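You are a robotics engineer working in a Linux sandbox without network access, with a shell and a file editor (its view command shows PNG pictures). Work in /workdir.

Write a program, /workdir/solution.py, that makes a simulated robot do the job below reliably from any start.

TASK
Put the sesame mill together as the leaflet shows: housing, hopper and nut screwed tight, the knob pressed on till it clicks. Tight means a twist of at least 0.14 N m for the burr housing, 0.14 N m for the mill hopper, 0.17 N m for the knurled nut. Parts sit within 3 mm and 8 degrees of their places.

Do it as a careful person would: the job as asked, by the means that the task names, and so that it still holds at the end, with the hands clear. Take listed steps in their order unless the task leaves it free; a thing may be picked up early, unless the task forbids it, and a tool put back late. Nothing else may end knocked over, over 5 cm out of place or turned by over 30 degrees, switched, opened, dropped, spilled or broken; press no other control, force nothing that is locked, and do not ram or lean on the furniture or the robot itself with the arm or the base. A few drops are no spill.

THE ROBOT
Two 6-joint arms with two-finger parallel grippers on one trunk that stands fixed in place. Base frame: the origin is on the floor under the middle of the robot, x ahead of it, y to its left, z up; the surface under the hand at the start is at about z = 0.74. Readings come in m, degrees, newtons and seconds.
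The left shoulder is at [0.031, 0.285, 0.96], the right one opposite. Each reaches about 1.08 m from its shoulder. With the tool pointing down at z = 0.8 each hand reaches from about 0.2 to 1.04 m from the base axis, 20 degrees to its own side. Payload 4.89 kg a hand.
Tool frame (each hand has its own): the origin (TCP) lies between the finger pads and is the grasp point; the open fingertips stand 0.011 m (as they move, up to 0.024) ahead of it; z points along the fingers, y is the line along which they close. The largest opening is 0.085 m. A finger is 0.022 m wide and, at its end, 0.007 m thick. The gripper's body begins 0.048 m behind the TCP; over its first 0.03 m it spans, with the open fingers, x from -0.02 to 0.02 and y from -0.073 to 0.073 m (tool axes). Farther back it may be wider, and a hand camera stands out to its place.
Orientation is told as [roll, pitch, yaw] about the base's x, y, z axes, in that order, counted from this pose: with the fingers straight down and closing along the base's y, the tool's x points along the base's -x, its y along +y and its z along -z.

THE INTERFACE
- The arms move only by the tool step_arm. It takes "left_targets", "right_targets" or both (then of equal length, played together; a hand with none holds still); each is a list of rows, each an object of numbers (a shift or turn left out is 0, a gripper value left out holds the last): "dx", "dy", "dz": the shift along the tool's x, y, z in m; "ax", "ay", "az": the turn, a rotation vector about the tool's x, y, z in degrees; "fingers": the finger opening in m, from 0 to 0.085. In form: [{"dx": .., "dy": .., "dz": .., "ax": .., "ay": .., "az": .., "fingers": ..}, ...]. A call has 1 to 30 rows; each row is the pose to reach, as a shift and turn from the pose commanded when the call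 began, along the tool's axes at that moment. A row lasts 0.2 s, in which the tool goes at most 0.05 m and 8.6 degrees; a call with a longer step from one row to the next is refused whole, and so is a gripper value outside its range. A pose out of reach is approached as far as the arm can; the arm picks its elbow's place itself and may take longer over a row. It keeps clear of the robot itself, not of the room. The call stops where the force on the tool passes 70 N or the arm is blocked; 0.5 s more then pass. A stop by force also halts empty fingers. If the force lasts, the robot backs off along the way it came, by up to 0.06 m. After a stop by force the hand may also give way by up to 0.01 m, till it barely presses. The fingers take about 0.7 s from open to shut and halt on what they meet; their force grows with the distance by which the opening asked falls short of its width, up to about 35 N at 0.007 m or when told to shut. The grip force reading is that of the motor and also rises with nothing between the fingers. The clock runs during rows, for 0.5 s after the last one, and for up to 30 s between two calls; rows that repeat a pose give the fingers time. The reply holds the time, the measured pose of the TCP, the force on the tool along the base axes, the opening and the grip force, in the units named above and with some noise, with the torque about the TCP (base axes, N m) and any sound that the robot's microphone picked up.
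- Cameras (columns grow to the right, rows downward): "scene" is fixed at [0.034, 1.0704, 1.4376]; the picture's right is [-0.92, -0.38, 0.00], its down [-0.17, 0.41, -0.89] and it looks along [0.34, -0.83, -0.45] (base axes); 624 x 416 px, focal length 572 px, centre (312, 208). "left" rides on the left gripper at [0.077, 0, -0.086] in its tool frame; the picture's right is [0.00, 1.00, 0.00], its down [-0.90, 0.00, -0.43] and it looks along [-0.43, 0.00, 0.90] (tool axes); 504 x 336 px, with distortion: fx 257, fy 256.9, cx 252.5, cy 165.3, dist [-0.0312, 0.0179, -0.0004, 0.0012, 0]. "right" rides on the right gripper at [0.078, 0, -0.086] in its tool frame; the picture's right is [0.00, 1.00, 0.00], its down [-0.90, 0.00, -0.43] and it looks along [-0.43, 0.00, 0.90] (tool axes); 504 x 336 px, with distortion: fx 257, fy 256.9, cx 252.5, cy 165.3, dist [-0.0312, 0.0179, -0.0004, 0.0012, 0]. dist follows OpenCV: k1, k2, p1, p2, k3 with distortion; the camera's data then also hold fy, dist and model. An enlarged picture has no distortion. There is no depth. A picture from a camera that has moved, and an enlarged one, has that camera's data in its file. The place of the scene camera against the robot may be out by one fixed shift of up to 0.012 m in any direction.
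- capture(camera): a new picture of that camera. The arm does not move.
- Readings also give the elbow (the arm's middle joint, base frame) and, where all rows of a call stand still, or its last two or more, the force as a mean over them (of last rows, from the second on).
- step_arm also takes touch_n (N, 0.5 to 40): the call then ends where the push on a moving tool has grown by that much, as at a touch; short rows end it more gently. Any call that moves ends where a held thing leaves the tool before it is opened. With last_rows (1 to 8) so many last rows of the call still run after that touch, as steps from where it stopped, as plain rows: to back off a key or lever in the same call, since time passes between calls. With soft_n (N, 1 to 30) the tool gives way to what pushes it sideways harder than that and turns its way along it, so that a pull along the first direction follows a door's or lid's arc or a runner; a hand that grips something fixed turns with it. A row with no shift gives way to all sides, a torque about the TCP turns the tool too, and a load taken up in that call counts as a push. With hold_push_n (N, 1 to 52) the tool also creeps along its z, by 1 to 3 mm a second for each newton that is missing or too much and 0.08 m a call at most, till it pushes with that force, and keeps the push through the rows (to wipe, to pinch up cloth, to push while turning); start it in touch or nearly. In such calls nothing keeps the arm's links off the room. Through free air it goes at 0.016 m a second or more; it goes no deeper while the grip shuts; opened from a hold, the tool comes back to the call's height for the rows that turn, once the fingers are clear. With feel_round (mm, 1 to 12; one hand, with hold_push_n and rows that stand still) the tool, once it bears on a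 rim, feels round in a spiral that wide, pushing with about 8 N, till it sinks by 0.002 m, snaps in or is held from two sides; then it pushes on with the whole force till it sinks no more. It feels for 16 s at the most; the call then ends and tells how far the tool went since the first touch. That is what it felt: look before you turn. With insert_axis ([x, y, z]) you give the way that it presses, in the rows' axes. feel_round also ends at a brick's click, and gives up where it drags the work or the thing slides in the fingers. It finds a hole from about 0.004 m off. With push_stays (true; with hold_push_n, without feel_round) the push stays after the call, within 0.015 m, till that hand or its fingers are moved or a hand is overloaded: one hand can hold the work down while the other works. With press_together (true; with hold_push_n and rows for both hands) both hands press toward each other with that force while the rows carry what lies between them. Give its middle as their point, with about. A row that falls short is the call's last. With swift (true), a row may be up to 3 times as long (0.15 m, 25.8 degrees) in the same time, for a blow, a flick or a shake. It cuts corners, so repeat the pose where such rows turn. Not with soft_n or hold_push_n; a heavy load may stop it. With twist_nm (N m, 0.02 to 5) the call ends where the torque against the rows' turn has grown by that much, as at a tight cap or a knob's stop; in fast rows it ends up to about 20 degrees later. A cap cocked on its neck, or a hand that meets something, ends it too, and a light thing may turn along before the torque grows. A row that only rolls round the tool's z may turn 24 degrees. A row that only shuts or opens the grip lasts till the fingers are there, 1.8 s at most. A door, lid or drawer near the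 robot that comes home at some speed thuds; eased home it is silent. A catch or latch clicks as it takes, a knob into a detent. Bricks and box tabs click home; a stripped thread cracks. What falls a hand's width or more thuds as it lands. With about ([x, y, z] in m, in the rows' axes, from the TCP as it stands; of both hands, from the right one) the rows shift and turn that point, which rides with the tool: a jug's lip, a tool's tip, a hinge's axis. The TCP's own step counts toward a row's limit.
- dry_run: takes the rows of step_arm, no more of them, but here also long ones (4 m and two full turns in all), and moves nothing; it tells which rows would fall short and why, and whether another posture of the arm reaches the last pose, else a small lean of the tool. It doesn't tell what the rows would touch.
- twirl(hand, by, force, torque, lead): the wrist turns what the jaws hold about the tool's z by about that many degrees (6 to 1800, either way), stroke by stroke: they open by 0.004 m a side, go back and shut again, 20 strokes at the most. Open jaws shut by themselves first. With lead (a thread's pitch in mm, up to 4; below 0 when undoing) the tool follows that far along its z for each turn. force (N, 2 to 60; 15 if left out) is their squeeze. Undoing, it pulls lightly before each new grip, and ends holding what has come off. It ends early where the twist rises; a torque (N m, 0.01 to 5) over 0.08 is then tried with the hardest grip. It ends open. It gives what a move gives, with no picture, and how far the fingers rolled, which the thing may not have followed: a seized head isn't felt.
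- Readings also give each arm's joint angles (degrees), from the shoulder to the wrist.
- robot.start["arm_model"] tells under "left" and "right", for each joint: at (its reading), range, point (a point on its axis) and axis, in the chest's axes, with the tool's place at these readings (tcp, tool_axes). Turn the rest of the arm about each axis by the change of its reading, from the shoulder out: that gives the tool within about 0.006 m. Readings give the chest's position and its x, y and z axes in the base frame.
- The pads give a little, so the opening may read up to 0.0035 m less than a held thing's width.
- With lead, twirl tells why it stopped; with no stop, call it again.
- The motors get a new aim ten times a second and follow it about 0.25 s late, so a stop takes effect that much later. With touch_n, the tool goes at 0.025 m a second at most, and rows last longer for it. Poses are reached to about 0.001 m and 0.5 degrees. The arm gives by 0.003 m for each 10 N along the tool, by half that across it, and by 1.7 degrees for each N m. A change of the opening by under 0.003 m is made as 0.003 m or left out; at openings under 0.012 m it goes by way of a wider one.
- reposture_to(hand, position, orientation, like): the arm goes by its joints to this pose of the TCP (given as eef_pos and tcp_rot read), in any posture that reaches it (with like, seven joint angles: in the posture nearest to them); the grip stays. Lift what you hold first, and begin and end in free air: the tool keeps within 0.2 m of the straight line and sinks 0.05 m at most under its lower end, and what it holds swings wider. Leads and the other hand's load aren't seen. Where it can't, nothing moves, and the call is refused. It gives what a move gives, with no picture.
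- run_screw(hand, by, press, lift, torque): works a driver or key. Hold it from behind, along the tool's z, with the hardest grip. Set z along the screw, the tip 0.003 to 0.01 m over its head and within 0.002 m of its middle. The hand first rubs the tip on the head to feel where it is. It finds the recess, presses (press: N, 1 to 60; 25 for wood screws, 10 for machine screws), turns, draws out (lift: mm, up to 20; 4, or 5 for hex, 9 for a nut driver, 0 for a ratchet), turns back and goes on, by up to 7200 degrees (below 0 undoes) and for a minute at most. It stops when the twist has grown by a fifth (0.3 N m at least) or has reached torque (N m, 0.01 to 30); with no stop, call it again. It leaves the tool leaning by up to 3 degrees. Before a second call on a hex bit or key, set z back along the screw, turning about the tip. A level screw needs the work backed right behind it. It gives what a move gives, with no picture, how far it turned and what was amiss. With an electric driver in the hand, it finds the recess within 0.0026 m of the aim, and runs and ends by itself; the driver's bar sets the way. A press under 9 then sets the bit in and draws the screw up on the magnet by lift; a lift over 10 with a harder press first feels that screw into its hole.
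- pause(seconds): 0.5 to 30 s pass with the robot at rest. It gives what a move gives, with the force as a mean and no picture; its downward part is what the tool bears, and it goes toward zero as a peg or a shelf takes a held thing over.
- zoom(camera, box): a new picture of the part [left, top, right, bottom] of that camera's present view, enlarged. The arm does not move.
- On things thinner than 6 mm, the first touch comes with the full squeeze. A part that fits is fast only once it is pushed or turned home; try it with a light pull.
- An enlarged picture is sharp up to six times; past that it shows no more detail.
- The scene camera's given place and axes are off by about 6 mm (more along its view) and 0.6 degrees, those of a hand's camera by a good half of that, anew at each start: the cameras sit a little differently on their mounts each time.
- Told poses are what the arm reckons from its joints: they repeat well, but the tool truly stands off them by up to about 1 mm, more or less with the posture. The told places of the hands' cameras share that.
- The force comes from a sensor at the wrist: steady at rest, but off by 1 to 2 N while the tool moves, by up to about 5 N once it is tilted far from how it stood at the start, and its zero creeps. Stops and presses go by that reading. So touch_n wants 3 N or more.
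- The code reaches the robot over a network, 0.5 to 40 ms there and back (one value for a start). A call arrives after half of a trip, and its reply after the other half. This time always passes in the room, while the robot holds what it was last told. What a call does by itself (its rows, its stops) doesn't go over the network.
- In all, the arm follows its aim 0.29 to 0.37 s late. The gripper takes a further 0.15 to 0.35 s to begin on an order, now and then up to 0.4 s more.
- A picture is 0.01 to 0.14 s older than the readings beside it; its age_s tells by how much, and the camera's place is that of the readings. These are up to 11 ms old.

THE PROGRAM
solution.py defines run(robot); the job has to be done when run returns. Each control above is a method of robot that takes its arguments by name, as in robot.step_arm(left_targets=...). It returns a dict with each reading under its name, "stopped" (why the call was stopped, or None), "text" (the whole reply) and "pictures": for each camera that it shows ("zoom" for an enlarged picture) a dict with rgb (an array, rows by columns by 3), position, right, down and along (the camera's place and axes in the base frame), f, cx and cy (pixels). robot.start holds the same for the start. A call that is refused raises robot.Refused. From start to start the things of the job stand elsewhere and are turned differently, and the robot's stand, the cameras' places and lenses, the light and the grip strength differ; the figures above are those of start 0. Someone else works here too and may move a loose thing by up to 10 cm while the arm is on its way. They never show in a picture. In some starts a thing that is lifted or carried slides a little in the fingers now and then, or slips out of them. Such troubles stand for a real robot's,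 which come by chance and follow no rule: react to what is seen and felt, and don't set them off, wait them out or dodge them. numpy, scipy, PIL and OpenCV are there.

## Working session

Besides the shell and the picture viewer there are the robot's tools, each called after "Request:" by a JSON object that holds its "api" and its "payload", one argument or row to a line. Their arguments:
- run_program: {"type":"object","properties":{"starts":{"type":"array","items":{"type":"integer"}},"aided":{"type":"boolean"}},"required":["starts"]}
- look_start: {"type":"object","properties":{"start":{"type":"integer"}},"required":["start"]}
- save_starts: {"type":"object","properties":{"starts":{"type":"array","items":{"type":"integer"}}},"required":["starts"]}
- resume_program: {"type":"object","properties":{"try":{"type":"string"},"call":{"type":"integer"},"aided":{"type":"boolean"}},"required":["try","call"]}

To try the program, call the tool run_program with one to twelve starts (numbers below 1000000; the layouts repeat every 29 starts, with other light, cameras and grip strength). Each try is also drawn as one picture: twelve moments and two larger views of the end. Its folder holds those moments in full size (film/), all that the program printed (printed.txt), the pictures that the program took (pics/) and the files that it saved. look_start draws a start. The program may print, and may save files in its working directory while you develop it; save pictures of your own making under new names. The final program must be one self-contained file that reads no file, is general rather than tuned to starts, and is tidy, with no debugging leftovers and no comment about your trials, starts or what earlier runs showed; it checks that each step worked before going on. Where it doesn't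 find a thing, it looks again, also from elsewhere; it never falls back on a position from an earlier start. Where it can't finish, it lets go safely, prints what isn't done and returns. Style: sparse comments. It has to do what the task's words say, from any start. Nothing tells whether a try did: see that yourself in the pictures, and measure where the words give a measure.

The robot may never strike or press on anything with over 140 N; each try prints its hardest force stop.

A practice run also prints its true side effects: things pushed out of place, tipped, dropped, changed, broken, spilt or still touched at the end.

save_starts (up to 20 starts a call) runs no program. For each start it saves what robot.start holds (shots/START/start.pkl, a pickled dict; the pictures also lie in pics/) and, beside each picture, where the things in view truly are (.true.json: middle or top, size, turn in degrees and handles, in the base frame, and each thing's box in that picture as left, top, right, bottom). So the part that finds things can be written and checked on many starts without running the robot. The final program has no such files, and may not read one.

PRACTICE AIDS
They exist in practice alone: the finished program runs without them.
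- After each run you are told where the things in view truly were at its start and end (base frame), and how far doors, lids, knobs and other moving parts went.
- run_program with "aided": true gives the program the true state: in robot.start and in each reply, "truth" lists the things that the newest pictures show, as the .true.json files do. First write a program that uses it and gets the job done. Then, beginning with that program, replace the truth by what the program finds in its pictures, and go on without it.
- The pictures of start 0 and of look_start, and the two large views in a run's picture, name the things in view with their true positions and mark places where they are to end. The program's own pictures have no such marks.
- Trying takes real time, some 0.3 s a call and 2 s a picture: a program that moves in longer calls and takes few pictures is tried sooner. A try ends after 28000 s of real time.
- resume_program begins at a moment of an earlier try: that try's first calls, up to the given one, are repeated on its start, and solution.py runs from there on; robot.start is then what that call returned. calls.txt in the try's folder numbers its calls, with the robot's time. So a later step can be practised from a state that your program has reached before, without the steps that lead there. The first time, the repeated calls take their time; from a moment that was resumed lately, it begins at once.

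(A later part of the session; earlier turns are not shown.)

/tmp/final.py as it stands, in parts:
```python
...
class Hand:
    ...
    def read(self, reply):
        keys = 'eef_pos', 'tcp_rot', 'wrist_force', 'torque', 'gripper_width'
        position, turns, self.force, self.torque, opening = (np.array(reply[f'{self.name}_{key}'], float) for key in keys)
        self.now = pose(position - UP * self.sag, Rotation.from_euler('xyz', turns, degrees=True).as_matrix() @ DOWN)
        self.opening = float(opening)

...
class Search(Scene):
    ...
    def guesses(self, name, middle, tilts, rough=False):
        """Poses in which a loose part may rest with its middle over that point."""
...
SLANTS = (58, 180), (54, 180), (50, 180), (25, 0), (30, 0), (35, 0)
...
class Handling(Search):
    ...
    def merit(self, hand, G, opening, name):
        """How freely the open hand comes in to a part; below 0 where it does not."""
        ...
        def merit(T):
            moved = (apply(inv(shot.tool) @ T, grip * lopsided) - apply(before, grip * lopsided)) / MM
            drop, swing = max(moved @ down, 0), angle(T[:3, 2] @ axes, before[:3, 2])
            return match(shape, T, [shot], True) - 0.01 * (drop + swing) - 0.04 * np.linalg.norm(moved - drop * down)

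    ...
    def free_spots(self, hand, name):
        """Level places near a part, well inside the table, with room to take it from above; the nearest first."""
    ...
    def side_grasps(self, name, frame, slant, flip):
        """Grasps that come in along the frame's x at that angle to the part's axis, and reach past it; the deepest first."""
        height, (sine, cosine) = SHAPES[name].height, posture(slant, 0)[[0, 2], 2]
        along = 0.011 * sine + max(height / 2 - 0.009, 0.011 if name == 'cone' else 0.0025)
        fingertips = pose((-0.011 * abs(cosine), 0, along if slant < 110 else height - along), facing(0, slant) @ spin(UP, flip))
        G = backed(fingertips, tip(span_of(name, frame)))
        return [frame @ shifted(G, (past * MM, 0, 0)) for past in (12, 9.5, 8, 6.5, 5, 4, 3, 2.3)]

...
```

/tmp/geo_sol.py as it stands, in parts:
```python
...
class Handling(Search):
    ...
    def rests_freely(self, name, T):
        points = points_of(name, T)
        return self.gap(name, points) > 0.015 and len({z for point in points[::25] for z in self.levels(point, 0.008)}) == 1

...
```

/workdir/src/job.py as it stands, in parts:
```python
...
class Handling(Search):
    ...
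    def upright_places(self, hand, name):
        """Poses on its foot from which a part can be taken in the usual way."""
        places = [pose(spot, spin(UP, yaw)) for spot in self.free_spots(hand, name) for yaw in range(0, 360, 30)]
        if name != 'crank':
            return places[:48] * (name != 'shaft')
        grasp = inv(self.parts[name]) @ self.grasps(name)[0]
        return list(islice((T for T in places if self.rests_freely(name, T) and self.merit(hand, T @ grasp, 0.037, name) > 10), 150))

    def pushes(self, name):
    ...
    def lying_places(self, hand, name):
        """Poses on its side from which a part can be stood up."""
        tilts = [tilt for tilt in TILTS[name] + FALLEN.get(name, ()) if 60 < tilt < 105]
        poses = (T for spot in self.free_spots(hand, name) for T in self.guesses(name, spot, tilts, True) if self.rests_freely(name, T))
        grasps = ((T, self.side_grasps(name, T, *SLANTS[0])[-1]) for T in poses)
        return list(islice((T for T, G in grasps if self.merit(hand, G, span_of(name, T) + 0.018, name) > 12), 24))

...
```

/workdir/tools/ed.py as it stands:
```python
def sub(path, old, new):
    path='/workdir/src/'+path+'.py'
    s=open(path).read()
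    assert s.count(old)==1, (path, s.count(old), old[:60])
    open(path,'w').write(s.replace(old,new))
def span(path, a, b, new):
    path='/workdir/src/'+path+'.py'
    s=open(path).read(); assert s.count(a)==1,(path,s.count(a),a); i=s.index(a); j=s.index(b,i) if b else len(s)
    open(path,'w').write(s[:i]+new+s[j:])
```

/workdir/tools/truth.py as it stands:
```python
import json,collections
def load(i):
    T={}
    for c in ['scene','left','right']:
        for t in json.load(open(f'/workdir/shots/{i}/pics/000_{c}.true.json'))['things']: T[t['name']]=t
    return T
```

```bash
cd /workdir && cat > /tmp/e.py <<'EOF'
exec(open('/workdir/tools/ed.py').read())
sub('job', """        return list(islice((T for T in places if self.rests_freely(name, T) and self.merit(hand, T @ grasp, 0.037, name) > 10), 150))
""", """        places = (T for T in places if self.rests_freely(name, T) and self.merit(hand, T @ grasp, 0.037, name) > 10)
        return list(islice(places, 150))
""")
sub('job', """        poses = (T for spot in self.free_spots(hand, name) for T in self.guesses(name, spot, tilts, True) if self.rests_freely(name, T))
        grasps = ((T, self.side_grasps(name, T, *SLANTS[0])[-1]) for T in poses)
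""", """        poses = (T for spot in self.free_spots(hand, name) for T in self.guesses(name, spot, tilts, True))
        grasps = ((T, self.side_grasps(name, T, *SLANTS[0])[-1]) for T in poses if self.rests_freely(name, T))
""")
EOF
python /tmp/e.py && python tools/build.py --final --out /tmp/final.py && wc /tmp/final.py && awk 'length>132 {print FILENAME": "FNR": "length}' /tmp/final.py; sed -n 1,620p /tmp/final.py
```

```text
 1787 11629 92199 /tmp/final.py
from itertools import islice, product

import numpy as np
import cv2
from scipy.optimize import least_squares, linear_sum_assignment
from scipy.spatial.transform import Rotation

MM = 0.001
UP = np.array([0.0, 0.0, 1.0])
DOWN = np.diag([-1.0, 1.0, -1.0])


def unit(v):
    return v / np.maximum(np.linalg.norm(v, axis=-1, keepdims=True), 1e-12)


def spin(axis, degrees):
    return Rotation.from_rotvec(np.asarray(axis, float) * degrees, degrees=True).as_matrix()


def pose(position=(0, 0, 0), axes=np.eye(3)):
    T = np.eye(4)
    T[:3, :3], T[:3, 3] = axes, position
    return T


def inv(T):
    return pose(-T[:3, :3].T @ T[:3, 3], T[:3, :3].T)


def apply(T, points):
    return points @ T[:3, :3].T + T[:3, 3]


def shifted(T, by):
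    return pose(T[:3, 3] + by, T[:3, :3])


def backed(T, by):
    return T @ pose((0, 0, -by))


def turned(T, centre, degrees):
    """A pose turned about the vertical through centre."""
    return pose(centre, spin(UP, degrees)) @ pose(-centre) @ T


def posture(tilt, heading):
    """Axes of a part whose top leans by tilt toward the heading."""
    return spin(UP, heading) @ spin([0, 1, 0], tilt)


def yaw_of(T):
    return np.degrees(np.arctan2(T[1, 0], T[0, 0]))


def tilt_of(T):
    return angle(T[:3, 2], UP)


def wrap(degrees, period=360.0):
    return (degrees + period / 2) % period - period / 2


def angle(a, b):
    return np.degrees(np.arccos(np.clip(unit(a) @ unit(b), -1, 1)))


def turn_of(R):
    return Rotation.from_matrix(R).as_rotvec(degrees=True)


def between(A, B, share):
    return pose(A[:3, 3] + share * (B[:3, 3] - A[:3, 3]), A[:3, :3] @ spin(turn_of(A[:3, :3].T @ B[:3, :3]), share))


class Linkage:
    """Closed-form kinematics of one arm, elbow up, worked out for the left and mirrored for the right."""

    def __init__(self, model, chest):
        p = np.array(model['point']) + chest
        self.mirror = np.diag([1.0, np.sign(p[0, 1] - chest[1]), 1.0, 1.0])
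        self.shoulder, self.base = p[0], self.mirror[:3, :3] @ p[0]
        self.limits = np.array(model['range'])[[0, 1, 3, 4, 5, 6]]
        self.upper, self.fore, self.side, self.neck, self.tool = 0.425, 0.392, 0.134, 0.1, 0.242

    def solve(self, T):
        """Joint angles and the places of elbow and wrist joints; None if out of reach."""
        T = self.mirror @ T @ self.mirror
        d = T[:3, 2]
        third = T[:3, 3] - self.tool * d
        v = third - self.base
        span = np.hypot(v[0], v[1])
        if span < self.side + 0.02:
            return None
        q1 = -np.arctan2(v[1], v[0]) - np.arcsin(self.side / span)
        ahead, across = np.array([np.cos(q1), -np.sin(q1), 0]), np.array([np.sin(q1), np.cos(q1), 0])
        w = unit(np.cross(d, across))
        second = third - self.neck * w
        first = second + self.side * across
        r, z = (first - self.base) @ ahead, first[2] - self.base[2]
        bend = (r * r + z * z - self.upper ** 2 - self.fore ** 2) / (2 * self.upper * self.fore)
        if abs(bend) > 1:
            return None
        q3 = np.arccos(bend)
        q2 = np.arctan2(r, z) - np.arctan2(self.fore * np.sin(q3), self.upper + self.fore * bend)
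        q4 = q2 + q3 + np.arctan2(w[2], w @ ahead)
        q5 = np.arccos(-d @ across)
        q6 = np.arctan2(np.cross(w, T[:3, 0]) @ d, -w @ T[:3, 0])
        elbow = self.base + self.upper * (np.sin(q2) * ahead + np.cos(q2) * UP)
        return np.degrees([q1, q2, q3, q4, q5, q6]), np.array([elbow, first, second, third]) @ self.mirror[:3, :3]

    def slack(self, T):
        """Degrees to the nearest joint limit, singular posture, or posture in which the arm meets the robot."""
        found = self.solve(T)
        if found is None:
            return -90.0
        q = found[0]
        backward = q[1] + 44 + 0.65 * min(q[0] + 45, 0)
        return min(*(q - self.limits[:, 0]), *(self.limits[:, 1] - q), q[2] - 12, 160 - q[2], q[4] - 14, 166 - q[4], backward)

    def raised(self, T, height):
        """The pose lifted to that height, leaning outward if need be, or as near to it as the arm reaches."""
        across = unit(np.cross(T[:3, 3] - self.shoulder, UP))
        lifted = (pose(T[:3, 3] + UP * lift, spin(across, lean) @ T[:3, :3])
                  for lift in np.arange(height - T[2, 3], 1e-4, -0.01) for lean in (0, 4, 8, 14))
        needed = np.clip(self.slack(T) - 1, 2, 4)
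        return next((P for P in lifted if self.slack(P) > needed), T)

    def polar(self, T):
        q = self.solve(T)[0]
        p = (self.mirror @ T)[:3, 3] - self.base
        return np.array([q[0], (spin(UP, q[0]) @ p)[0], p[2], q[3] - q[1] - q[2], q[4], q[5]])

    def from_polar(self, u):
        R = spin([0, 1, 0], -u[3]) @ spin([1, 0, 0], u[4] - 90) @ spin(UP, u[5]) @ DOWN
        swing = spin(UP, -u[0])
        p = self.base + swing @ [u[1], self.tool * R[1, 2] - self.side, u[2]]
        return self.mirror @ pose(p, swing @ R) @ self.mirror

    def arc(self, A, B):
        """A way from A to B that swings round the shoulder and unwinds the wrist."""
        a, b = self.polar(A), self.polar(B)
        size = abs(b - a)
        n = int(max(np.linalg.norm(B[:3, 3] - A[:3, 3]) / 0.03, (size[0] + size[3:].sum()) / 10, 0)) + 1
        return [self.from_polar(a + (b - a) * k / n) for k in range(1, n)] + [B]


def outline(corners, closed=True, gap=1.0):
    """Points and tangents along a polyline."""
    corners = np.array(corners, float)
    ends = np.roll(corners, -1, 0)
    pieces = []
    for a, b in list(zip(corners, ends))[:None if closed else -1]:
        n = int(np.linalg.norm(b - a) / gap + 0.5) or 1
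        pieces.append(np.c_[a + np.outer((np.arange(n) + 0.5) / n, b - a), np.tile(unit(b - a), (n, 1))])
    return np.vstack(pieces)


def loop(r, z, x=0.0, wave=0.0, lobes=0):
    a = np.linspace(0, 2 * np.pi, int(np.clip(4 * r + 12, 6 * lobes, 72)), endpoint=False)
    r = r + wave * np.cos(lobes * a)
    points = np.c_[x + r * np.cos(a), r * np.sin(a), z + 0 * a]
    return np.c_[points, unit(np.roll(points, -1, 0) - np.roll(points, 1, 0))]


def hexagon(flats, z):
    a = np.radians(np.arange(30, 390, 60))
    return outline(np.c_[np.c_[np.cos(a), np.sin(a)] * flats / np.sqrt(3), z + 0 * a], gap=0.7)


def crank_arm(z):
    return outline([(11, -5.9, z), (73, -5.9, z), (73, 5.9, z), (11, 5.9, z)], False, 1.5)


def both_ends(edges):
    return np.vstack([edges, edges * [-1, -1, 1, -1, -1, 1]])


def filled(polygons):
    """A map of the inside of polygons in fifths of a mm, short of their rim."""
    inside = np.zeros((600, 300), np.uint8)
    for polygon in polygons:
        cv2.fillPoly(inside, [np.int32(np.round(np.array(polygon) * 5)) + [0, 10]], 1)
    return cv2.erode(inside, np.ones((5, 5), np.uint8)) > 0


class Shape:
    """A turned part in mm: its half section (r, z) counter-clockwise, the circles that show, its key edges from three sides."""

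    def __init__(self, section, rims, keys=(), period=0, under=(), beside=(), opaque=None, rounded=np.inf, lobed=False):
        self.section = np.array(section) * MM
        self.radius, self.height = self.section.max(0)
        self.middle = UP * self.height / 2
        self.reach = np.hypot(self.radius, self.height / 2)
        self.period, self.lobed = period, lobed
        scale = [MM] * 3 + [1] * 3
        self.rims = np.vstack([loop(r, z) for r, z in rims]) * scale
        self.keys, self.under, self.beside = (np.vstack([np.empty((0, 6)), *e]) * scale for e in (keys, under or keys, beside))
        self.filled = [filled(opaque or [section]), filled([section])]
        flanks = outline(self.section, gap=1.5 * MM)
        self.flanks = flanks[flanks[:, 3] > 0.2]
        self.skin = np.array([spin(UP, 137.5 * k) @ [r, 0, z] for k, (r, z, _, _) in enumerate(flanks) if r > 0.25 * self.radius])
        self.bends = np.vstack([np.empty((0, 10))] + [
            np.c_[loop(*here) * scale, np.tile(np.r_[np.subtract(here, before), np.subtract(after, here)], (len(loop(*here)), 1))]
            for before, here, after in zip(section, section[1:], section[2:]) if here[1] >= rounded and after[1] > here[1]])

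    def side_on(self, eye):
        return int(abs(unit(eye - self.middle)[2]) < 0.55)

    def hides(self, points, eye):
        rays = unit(eye - points)
        nearest = ((self.middle - points) * rays).sum(1, keepdims=True)
        start = np.maximum(nearest - self.reach, 0)
        t = start + np.maximum(nearest + self.reach - start, 0) * np.linspace(0, 1, 40)
        x, y, z = (points[:, None, k] + t * rays[:, None, k] for k in range(3))
        rows = np.clip(z * 5000 + 10.5, 0, 599).astype(int)
        return self.filled[self.side_on(eye)][rows, np.minimum(np.hypot(x, y) * 5000 + 0.5, 299).astype(int)].any(1)

    def edges(self, eye, keyed):
        """Points and tangents of the edges seen from eye, all in the part's frame."""
        r, z, dr, dz = self.flanks.T
        c = (r + dr / dz * (eye[2] - z)) / max(np.hypot(*eye[:2]), 1e-6)
        r, z, dr, dz, c = np.tile(np.array([r, z, dr, dz, c])[:, abs(c) < 0.97], 2)
        a = np.arctan2(eye[1], eye[0]) + np.arccos(c) * np.repeat([1, -1], len(c) // 2)
        sides = np.c_[r * np.cos(a), r * np.sin(a), z, dr * np.cos(a), dr * np.sin(a), dz]
        ray = eye - self.bends[:, :3]
        out = (ray[:, :2] * unit(self.bends[:, :2])).sum(1, keepdims=True)
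        grazed = (out * self.bends[:, 7::2] - ray[:, 2:] * self.bends[:, 6::2]).prod(1) < 0
        keys = self.keys if eye[2] > self.middle[2] else self.under
        if len(self.beside) and abs(unit(eye - self.middle)[2]) < 0.4:
            keys = self.beside * np.tile([1, np.sign(eye[1]), 1], 2)
        plain = [self.rims, sides, self.bends[grazed, :6]]
        found = np.vstack(plain if not keyed or self.lobed and self.side_on(eye) else [keys] if self.lobed else plain + [keys])
        return found[~self.hides(found[:, :3], eye)]


PIN = 66.3 * MM
SHAPES = {
    'cup': Shape(
        [(0, 0), (42.8, 0), (42.4, 6.5), (30.5, 14), (29, 38), (25.3, 38), (25.3, 45.2), (24.4, 46), (21, 46), (21, 8), (0, 8)],
        [(42.9, 0.5), (42.4, 6.5), (30.5, 14), (29, 38), (25.3, 45.2), (24.4, 46), (20.98, 46)]),
    'housing': Shape(
        [(25.7, 0), (29.2, 0), (28.8, 22), (25.3, 22), (25.3, 29.2), (24.4, 30), (21, 30), (21, 14.2), (16.5, 14.2),
         (16.5, 8), (25.7, 8)],
        [(29.2, 0), (29, 8), (28.8, 22), (25.3, 29.2), (24.4, 30), (21, 30), (16.5, 14.2), (16.5, 8), (7, 12.2),
         (4.2, 12.2), (25.7, 0)],
        [both_ends(outline([(21, s * 4.5, 30), (24.6, s * 4.5, 30)], False, 0.25)) for s in (-1, 1)]
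        + [edges[abs(edges[:, 1]) > 5] for edges in (loop(24.4, 30), loop(25.3, 29.2))]
        + [outline(np.array([(7.5, s * 1.8, 12), (16, s * 1.8, 12)]) @ spin(UP, -a), False, 0.5)
           for s in (-1, 1) for a in (90, 210, 330)], 360),
    'shaft': Shape(
        [(0, 0), (2, 0), (3, 1), (3, 11), (7, 11), (7, 13.7), (3.8, 13.7), (3.8, 93.5), (2.9, 96.5), (2.9, 106), (2, 107.5),
         (0, 107.5)],
        [(1.7, 0.2), (7, 11.9), (7, 13.5), (2, 107.5), (2.9, 106)], [hexagon(7, 93.5)], 60),
    'tip': Shape(
        [(0, 88), (3.5, 88), (3.5, 93.5), (2.9, 96.5), (2.9, 106), (2, 107.5), (0, 107.5)],
        [(2, 107.5), (2.9, 106)], [hexagon(7, 93.5)], 60),
    'cone': Shape(
        [(4, 0), (12.2, 0), (12.6, 0.5), (12.6, 5.5), (9.4, 13), (9.1, 13.1), (9.1, 25.3), (8, 26.3), (4, 26.3)],
        [(12.4, 0.2), (8.8, 26), (4.05, 26.3), (4.05, 0)],
        [hexagon(7.7, 26.3), loop(9, 25.3, wave=-0.5, lobes=6), loop(9.3, 12.9, wave=-0.5, lobes=6),
         loop(12.4, 1.5, wave=0.45, lobes=12)], 60,
        [hexagon(7.7, 0), loop(9, 25.3, wave=-0.5, lobes=6), loop(12.4, 0.4, wave=0.45, lobes=12)],
        opaque=[[(4, 0), (12, 0), (12, 1.5), (8.9, 12.9), (8.7, 25.3), (8, 26.3), (4, 26.3)]], lobed=True),
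    'ring': Shape(
        [(14.4, 0), (19.4, 0), (20.4, 1), (20.4, 24), (17, 24), (13.2, 3)],
        [(20.4, 1), (20.2, 23.9), (16.95, 24), (13.2, 3), (14.4, 0)],
        [both_ends(outline([(20.3, -3, z), (24.3, -3, z), (24.3, 3, z), (20.3, 3, z)], False, 0.6)) for z in (9, 15)], 180),
    'sleeve': Shape(
        [(4.4, 0), (6.9, 0), (7.45, 0.8), (7.45, 44.2), (7, 45), (4.4, 45)], [(7.4, 0.8), (7.15, 44.9), (4.9, 45), (4.9, 0)]),
    'hopper': Shape(
        [(25.7, 0), (29.2, 0), (29, 49.4), (28.2, 50), (25.7, 50)],
        [(29.2, 0), (29.2, 7), (29, 49.5), (25.7, 50), (25.7, 19.2), (25.7, 16.4), (18, 19.2), (18, 16.4), (25.7, 0)],
        opaque=[[(25.7, 0), (29.2, 0), (29.2, 7), (25.7, 7)], [(18, 16.4), (25.7, 16.4), (25.7, 19.2), (18, 19.2)]]),
    'lid': Shape(
        [(8, 0), (24, 0), (25.2, 1.2), (25.2, 7), (29, 7), (29, 15.4), (27.5, 17), (8, 17)],
        [(24, 0), (29, 7), (29, 15.4), (27.5, 17), (8, 17), (8, 0)]),
    'crank': Shape(
        [(4, 0), (9.5, 0), (9.5, 12.3), (4, 12.3)], [(9.5, 0), (9.5, 12.3), (4.05, 12.3), (4.05, 0)],
        [hexagon(7.7, 12.3), loop(2.1, 18, PIN / MM), crank_arm(4)], 360, [hexagon(7.7, 0), crank_arm(0)],
        [outline([(9, 5.9, 0), (73, 5.9, 0), (73, 5.9, 4), (9, 5.9, 4)], False, 2.5),
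         outline([(63.7, 0, 6), (63.7, 0, 16), (66.3, 0, 18), (68.9, 0, 16), (68.9, 0, 6)], False, 0.4)]),
    'nut': Shape(
        [(3, 0), (6.9, 0), (12.1, 3.4), (12.1, 13.1), (10.9, 15.1), (4.8, 17), (0, 17), (0, 13), (3, 13)],
        [(12.1, 3.4), (12.1, 13.1), (10.9, 15.1), (6.9, 0), (3.5, 0)]),
    'knob': Shape(
        [(3.2, 0), (7.8, 0), (11.1, 12), (11.8, 16), (12, 24), (9, 28.3), (5, 29.5), (0, 30), (0, 15), (3.2, 15)],
        [(7.8, 0), (4, 0)], rounded=5),
}


def tip(opening):
    """How far the fingertips stand ahead of the TCP."""
    return np.interp(opening, [0, 0.012, 0.024, 0.04, 0.058, 0.07, 0.085], [24, 24.2, 23.7, 22.3, 19.3, 15.9, 10.7]) * MM


def finger_boxes(opening):
    """Low and high corners of pads and knuckles in the tool's frame."""
    y, z = opening / 2, tip(opening)
    boxes = np.array([[(-0.011, y, z - 0.038), (0.011, y + 0.007, z)],
                      [(-0.008, y, z - 0.038), (0.008, y + 0.014, z - 0.009)],
                      [(-0.019, y + 0.001, -0.06), (0.019, y + 0.018, z - 0.038)],
                      [(-0.014, y, -0.08), (0.014, 0.058 + 0.35 * y, z - 0.046)]])
    return np.vstack([boxes, np.sort(boxes * [1, -1, 1], 1)])


class Shot:
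    """A picture with the pose of its camera, and of the tool whose fingers may be in the way."""

    def __init__(self, picture, camera, tool, opening):
        self.f, self.centre = picture['f'], np.array([picture['cx'], picture['cy']])
        self.rgb = picture['rgb']
        if np.any(picture.get('dist', 0)):
            matrix = np.array([[self.f, 0, picture['cx']], [0, picture['fy'], picture['cy']], [0, 0, 1]])
            self.rgb = cv2.undistort(self.rgb, matrix, np.array(picture['dist'], float))
        self.camera, self.tool, self.opening = camera, tool, opening
        self.size = np.array(self.rgb.shape[1::-1])
        self.cache = {}

    @property
    def eye(self):
        return self.camera[:3, 3]

    def project(self, points):
        q = (points - self.eye) @ self.camera[:3, :3]
        return self.centre + self.f * q[..., :2] / np.maximum(q[..., 2:], 0.01)

    def on_level(self, pixels, z):
        rays = np.insert((pixels - self.centre) / self.f, 2, 1, -1) @ self.camera[:3, :3].T
        return self.eye + rays * (z - self.eye[2]) / np.minimum(rays[..., 2:], -1e-3)

    def scale(self, point):
        return self.f / np.linalg.norm(point - self.eye)

    def behind_fingers(self, points):
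        eye = apply(inv(self.tool), self.eye)
        rays = apply(inv(self.tool), points) - eye + 1e-9
        t = (finger_boxes(self.opening)[:, :, None] - eye) / rays
        enter = t.min(1).max(-1)
        return ((enter < t.max(1).min(-1)) & (enter < 0.995)).any(0)

    def shows(self, points):
        pixels = self.project(points)
        return ((pixels > 3) & (pixels < self.size - 4)).all(-1) & ~self.behind_fingers(points)

    def smooth(self, blur):
        if blur not in self.cache:
            self.cache[blur] = cv2.GaussianBlur(self.rgb.astype(np.float32), (0, 0), blur)
        return self.cache[blur]

    def grain(self, blur):
        """Edge direction as a doubled angle; its length nears 1 on clear edges."""
        if ('grain', blur) not in self.cache:
            gx, gy = (cv2.Sobel(self.smooth(blur), -1, *order, scale=0.125) for order in ((1, 0), (0, 1)))
            xx, yy, xy = (gx * gx).sum(2), (gy * gy).sum(2), (gx * gy).sum(2)
            self.cache['grain', blur] = np.dstack([xx - yy, 2 * xy]) / (xx + yy + (5 / blur) ** 2)[..., None]
        return self.cache['grain', blur]

    def edges(self, shape, T, keyed=False, others=()):
        """The visible edge points of a part at pose T, their pixels and their normals in the picture."""
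        local = shape.edges(apply(inv(T), self.eye), keyed)
        points, tangents = apply(T, local[:, :3]), local[:, 3:] @ T[:3, :3].T
        seen = self.shows(points)
        for other, at in others:
            seen &= ~other.hides(apply(inv(at), points), apply(inv(at), self.eye))
        return self.traced(points[seen], tangents[seen])

    def traced(self, points, tangents):
        pixels = self.project(points)
        return points, pixels, unit(self.project(points + tangents * 1e-4) - pixels)[:, ::-1] * [1, -1]

    def agreement(self, pixels, normals, blur):
        """Per point, how well the picture shows an edge with this normal, from -1 to 1."""
        doubled = np.stack([normals[..., 0] ** 2 - normals[..., 1] ** 2, 2 * normals[..., 0] * normals[..., 1]], -1)
        return (sample(self.grain(blur), pixels) * doubled).sum(-1)

    def edge_offsets(self, pixels, normals, spread):
        """Distance along each normal to the likeliest edge, and how clear that edge is."""
        pitch = max(0.6, spread / 4)
        steps = np.arange(-11, 12) * pitch
        colours = sample(self.smooth(1 if spread < 5 else 2), pixels[:, None] + steps[:, None] * normals[:, None])
        slope = np.linalg.norm(colours[:, 2:] - colours[:, :-2], axis=2)
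        before, here, after = slope[:, :-2], slope[:, 1:-1], slope[:, 2:]
        merit = np.sqrt(here) * np.exp(-0.5 * (steps[2:-2] / spread) ** 2) * ((here >= before) & (here > after))
        best = np.arange(len(pixels)), merit.argmax(1)
        a, b, c = before[best], here[best], after[best]
        offsets = steps[2:-2][best[1]] + pitch * np.clip(0.5 * (a - c) / np.minimum(a - 2 * b + c, -1e-6), -0.5, 0.5)
        return offsets, (merit[best] > 0) * b * b / (b * b + 60 * pitch ** 2)


def sample(image, pixels):
    if pixels.size == 0:
        return np.zeros(pixels.shape[:-1] + image.shape[2:])
    grid = np.float32(pixels.reshape(len(pixels), -1, 2))
    return cv2.remap(image, grid, None, cv2.INTER_LINEAR).reshape(pixels.shape[:-1] + image.shape[2:])


def match(shape, T, shots, keyed=False, others=(), blur=1, least=0):
    """The mean agreement along the visible edges, counted over at least so many points."""
    values = np.concatenate([s.agreement(*s.edges(shape, T, keyed, others)[1:], blur) for s in shots])
    return values.sum() / max(len(values) + 10, least)


def fit(shape, start, shots, slack, keyed=False, others=(), spreads=(2, 1.2, 0.7, 0.4, 0.3, 0.25), frame=np.eye(3), pivot=None):
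    """Pull a part's pose onto the edges in the pictures; slack is the expected error along and about frame, in mm and degrees."""
    weight = np.diag(1 / (np.array(slack) * np.repeat([MM, np.pi / 180], 3)) ** 2)
    pivot = shape.middle if pivot is None else pivot
    T, moved = start, np.zeros(6)
    for spread in spreads:
        centre = apply(T, pivot)
        rows, gaps, trust = [], [], []
        for shot in shots:
            points, pixels, normals = shot.edges(shape, T, keyed, others)
            scale = shot.scale(centre)
            offsets, clear = shot.edge_offsets(pixels, normals, max(spread * MM * scale, 1.2))
            push = np.stack([((shot.project(points + 1e-4 * axis) - pixels) * normals).sum(1) for axis in frame.T], 1) * 1e4
            rows.append(np.c_[push, np.cross((points - centre) @ frame, push)] / scale)
            gaps.append(offsets / scale)
            trust.append(clear)
        rows, gaps, trust = np.vstack(rows), np.concatenate(gaps), np.concatenate(trust)
        step, noise = np.zeros(6), spread * MM
        for _ in range(4):
            w = trust / (1 + ((gaps - rows @ step) / (0.6 * noise)) ** 2) / noise ** 2
            step = np.linalg.solve(rows.T * w @ rows + weight, rows.T * w @ gaps - weight @ moved)
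        moved += step
        R = spin(frame @ step[3:], 180 / np.pi) @ T[:3, :3]
        T = pose(centre + frame @ step[:3] - R @ pivot, R)
    return T


def slide(shape, T, shots, radius, step=0.8 * MM, keyed=False, others=()):
    """Try a pose at all level shifts within radius; returns the best match and the pose there."""
    ticks = np.arange(-int(radius / step), int(radius / step) + 1) * step
    shifts = np.stack(np.meshgrid(ticks, ticks, [0]), -1).reshape(-1, 1, 3)
    values, count = np.zeros(len(shifts)), 10
    for shot in shots:
        points, _, normals = shot.edges(shape, T, keyed, others)
        every = len(points) // 100 + 1
        blur = max(round(0.6 * step * shot.scale(T[:3, 3])), 1)
        values += shot.agreement(shot.project(points[::every] + shifts), normals[::every], blur).sum(1)
        count += len(points[::every])
    return values.max() / count, shifted(T, shifts[values.argmax(), 0])


def find_key(shape, T, shots, others=()):
    """Turn a part about its axis to where its slots, lugs, hexagon or arm show best."""
    turns = np.arange(-shape.period / 2, shape.period / 2, 1.5)
    values = np.zeros(len(turns))
    for k, turn in enumerate(turns):
        at = T @ pose(axes=spin(UP, turn))
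        points, tangents = apply(at, shape.keys[:, :3]), shape.keys[:, 3:] @ at[:3, :3].T
        for shot in shots:
            seen = shot.shows(points)
            for other, place in [(shape, at), *others]:
                seen &= ~other.hides(apply(inv(place), points), apply(inv(place), shot.eye))
            values[k] += shot.agreement(*shot.traced(points[seen], tangents[seen])[1:], 1).sum()
    values = sum(np.roll(values, k) * w for k, w in zip(range(-2, 3), (1, 2, 3, 2, 1)))
    return T @ pose(axes=spin(UP, turns[values.argmax()]))


class Failure(Exception):
    """A step that did not work."""


class Dropped(Failure):
    """The held part has left the fingers."""

    def __init__(self, hand, name):
        super().__init__(f'the {name} slipped out')
        self.hand = hand


class Hand:
    """One arm with its gripper and camera."""

    def __init__(self, robot, name):
        self.robot, self.name = robot, name
        self.side = 1 if name == 'left' else -1
        self.links = Linkage(robot.start['arm_model'][name], np.array(robot.start['chest position']))
        self.sag = 0.0
        self.read(robot.start)
        self.aim = self.now
        picture = robot.start['pictures'][name]
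        self.mount = inv(self.now) @ pose(picture['position'], camera_axes(picture))
        self.lens = picture['f'], np.array([picture['cx'], picture['cy']]), np.array(picture['rgb'].shape[1::-1])
        self.misfit = np.zeros(6)
        self.part, self.held, self.width = None, np.eye(4), 0.0
        self.snapped = False

    def read(self, reply):
        keys = 'eef_pos', 'tcp_rot', 'wrist_force', 'torque', 'gripper_width'
        position, turns, self.force, self.torque, opening = (np.array(reply[f'{self.name}_{key}'], float) for key in keys)
        self.now = pose(position - UP * self.sag, Rotation.from_euler('xyz', turns, degrees=True).as_matrix() @ DOWN)
        self.opening = float(opening)

    @property
    def yaw(self):
        return yaw_of(self.now @ pose(axes=DOWN))

    @property
    def load(self):
        return self.now @ self.held

    def follow(self, path, fingers=None, pace=1.0, rest=0, **options):
        """Moves through the poses; returns why it was stopped, or None."""
        steps, A = [], self.aim
        for B in path:
            turn = turn_of(A[:3, :3].T @ B[:3, :3])
            most = 22 if np.hypot(*turn[:2]) < 1e-3 and np.allclose(A[:3, 3], B[:3, 3], atol=1e-6) else 8.4
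            n = int(max(np.linalg.norm(B[:3, 3] - A[:3, 3]) / 0.045, np.linalg.norm(turn) / most) / pace) + 1
            steps += [between(A, B, (k + 1) / n) for k in range(n)]
            A = B
        steps += [A] * rest
        for first in range(0, len(steps), 30):
            rows = []
            for B in steps[first:first + 30]:
                step = inv(self.aim) @ B
                values = np.r_[step[:3, 3], turn_of(step[:3, :3])].round(7)
                rows.append(dict(zip(('dx', 'dy', 'dz', 'ax', 'ay', 'az'), values.tolist())))
                if fingers is not None:
                    rows[-1]['fingers'] = float(np.clip(fingers, 0, 0.085))
            reply = self.robot.step_arm(**{f'{self.name}_targets': rows}, **options)
            self.read(reply)
            sounds = [line for line in reply['text'].splitlines() if line.startswith('heard')]
            self.snapped |= any('snap' in line or 'click' in line for line in sounds)
            stopped = reply['stopped']
            astray = stopped or 'hold_push_n' in options or np.linalg.norm(self.now[:3, 3] - B[:3, 3]) > 0.004
            self.aim = self.now if astray else B
            if stopped and self.part and 'left the tool' in stopped:
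                self.read(self.robot.pause(seconds=1))
            if self.part and fingers is None and self.opening < self.width - 0.005:
                name, self.part = self.part, None
                self.grip(self.width + 0.012)
                raise Dropped(self, name)
            if stopped:
                return stopped
        return None

    def grip(self, opening):
        self.follow([self.aim], opening)

    def push(self, force, rows=3, **options):
        self.follow([self.aim] * rows, hold_push_n=force, **options)

    def roll(self, degrees, **options):
        """Turns clockwise about the tool's axis; returns whether the twist stopped it, and how far it got."""
        before = self.yaw
        stopped = self.follow([self.aim @ pose(axes=spin(UP, a)) for a in (degrees / 2, degrees)], **options)
        return bool(stopped), (before - self.yaw + 30) % 360 - 30

    def ease(self):
        """Takes off a push, whose aim lies deeper than the tool by the arm's give."""
        if self.force[2] > 4:
            self.follow([backed(self.aim, self.force[2] * 0.45 * MM)], rest=1)
            self.aim = self.now

    def settle(self, B):
        """Takes out most of the small error that a move leaves."""
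        error = inv(self.now) @ B
        if np.linalg.norm(error[:3, 3]) > 0.3 * MM or np.linalg.norm(turn_of(error[:3, :3])) > 0.3:
            self.aim = between(B, self.now, 0.75)
            self.follow([B], rest=1)
        self.aim = B

    def camera(self, tool):
        return tool @ self.mount @ pose(self.misfit[:3], spin(self.misfit[3:], 180 / np.pi))

    def viewpoint(self, point, axes, distance, above=18):
        """The tool pose with these axes from which the point shows that many degrees above the picture's middle."""
        camera = self.camera(pose(axes=axes))
        ray = camera[:3, :3] @ [0, -np.sin(np.radians(above)), np.cos(np.radians(above))]
        return pose(point - distance * ray - camera[:3, 3], axes)

    def shoot(self, point=None, radius=None):
        """A whole picture, or an enlarged one of a ball round the point."""
        if point is None:
            picture = self.robot.capture(camera=self.name)['pictures'][self.name]
        else:
            f, centre, size = self.lens
            q = apply(inv(self.camera(self.now)), point)
            half = np.clip(f * radius * np.linalg.norm(q) / q[2] ** 2, size[1] / 12, size[1] / 2.2) * size / size[1]
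            middle = np.clip(centre + f * q[:2] / max(q[2], 0.01), half, size - half)
            box = np.round(np.r_[middle - half, middle + half]).astype(int).tolist()
            picture = self.robot.zoom(camera=self.name, box=box)['pictures']['zoom']
        tool = pose(self.now[:3, 3], camera_axes(picture) @ self.mount[:3, :3].T)
        return Shot(picture, self.camera(tool), tool, self.opening)


def camera_axes(picture):
    return Rotation.from_matrix(np.column_stack([picture['right'], picture['down'], picture['along']])).as_matrix()


def facing(yaw=0.0, pitch=0.0):
    """Tool axes: pointing down, pitched toward the camera's side by so many degrees, then turned about the vertical."""
    return spin(UP, yaw) @ spin([0, 1, 0], -pitch) @ DOWN


CELL = 0.0025
CELLS = np.stack(np.meshgrid(np.arange(0.12, 1.12, CELL), np.arange(-0.72, 0.72, CELL), [0], indexing='ij'), -1)[:, :, 0]
# log lightness, red and blue of each part against the table's grey
TONES = {
    'cup': (-0.2, -0.18, -0.06), 'housing': (0, 0.02, -0.04), 'shaft': (0, 0.08, -0.15), 'cone': (0.27, 0.02, -0.05),
    'ring': (0.25, 0.02, -0.05), 'sleeve': (-0.4, 0.07, -0.05), 'hopper': (0, 0.06, -0.13), 'lid': (0, 0.24, -0.26),
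    'crank': (0.1, 0.05, -0.1), 'nut': (0, 0.15, -0.85), 'knob': (-0.1, 0.3, -0.33)}


def tone(rgb):
    logs = np.log(rgb + 5)
    return np.stack([logs[..., 1], logs[..., 0] - logs[..., 1], logs[..., 2] - logs[..., 1]], -1)


class Chart:
    """The table from above, pieced together from wide shots."""

    def __init__(self, shots, table):
        self.shots, self.cells = shots, CELLS + UP * (table + 0.008)
        weights, tones, corners = [], [], []
        for shot in shots:
            seen = np.uint8(shot.shows(self.cells[::4, ::4].reshape(-1, 3))).reshape(self.cells[::4, ::4].shape[:2])
```

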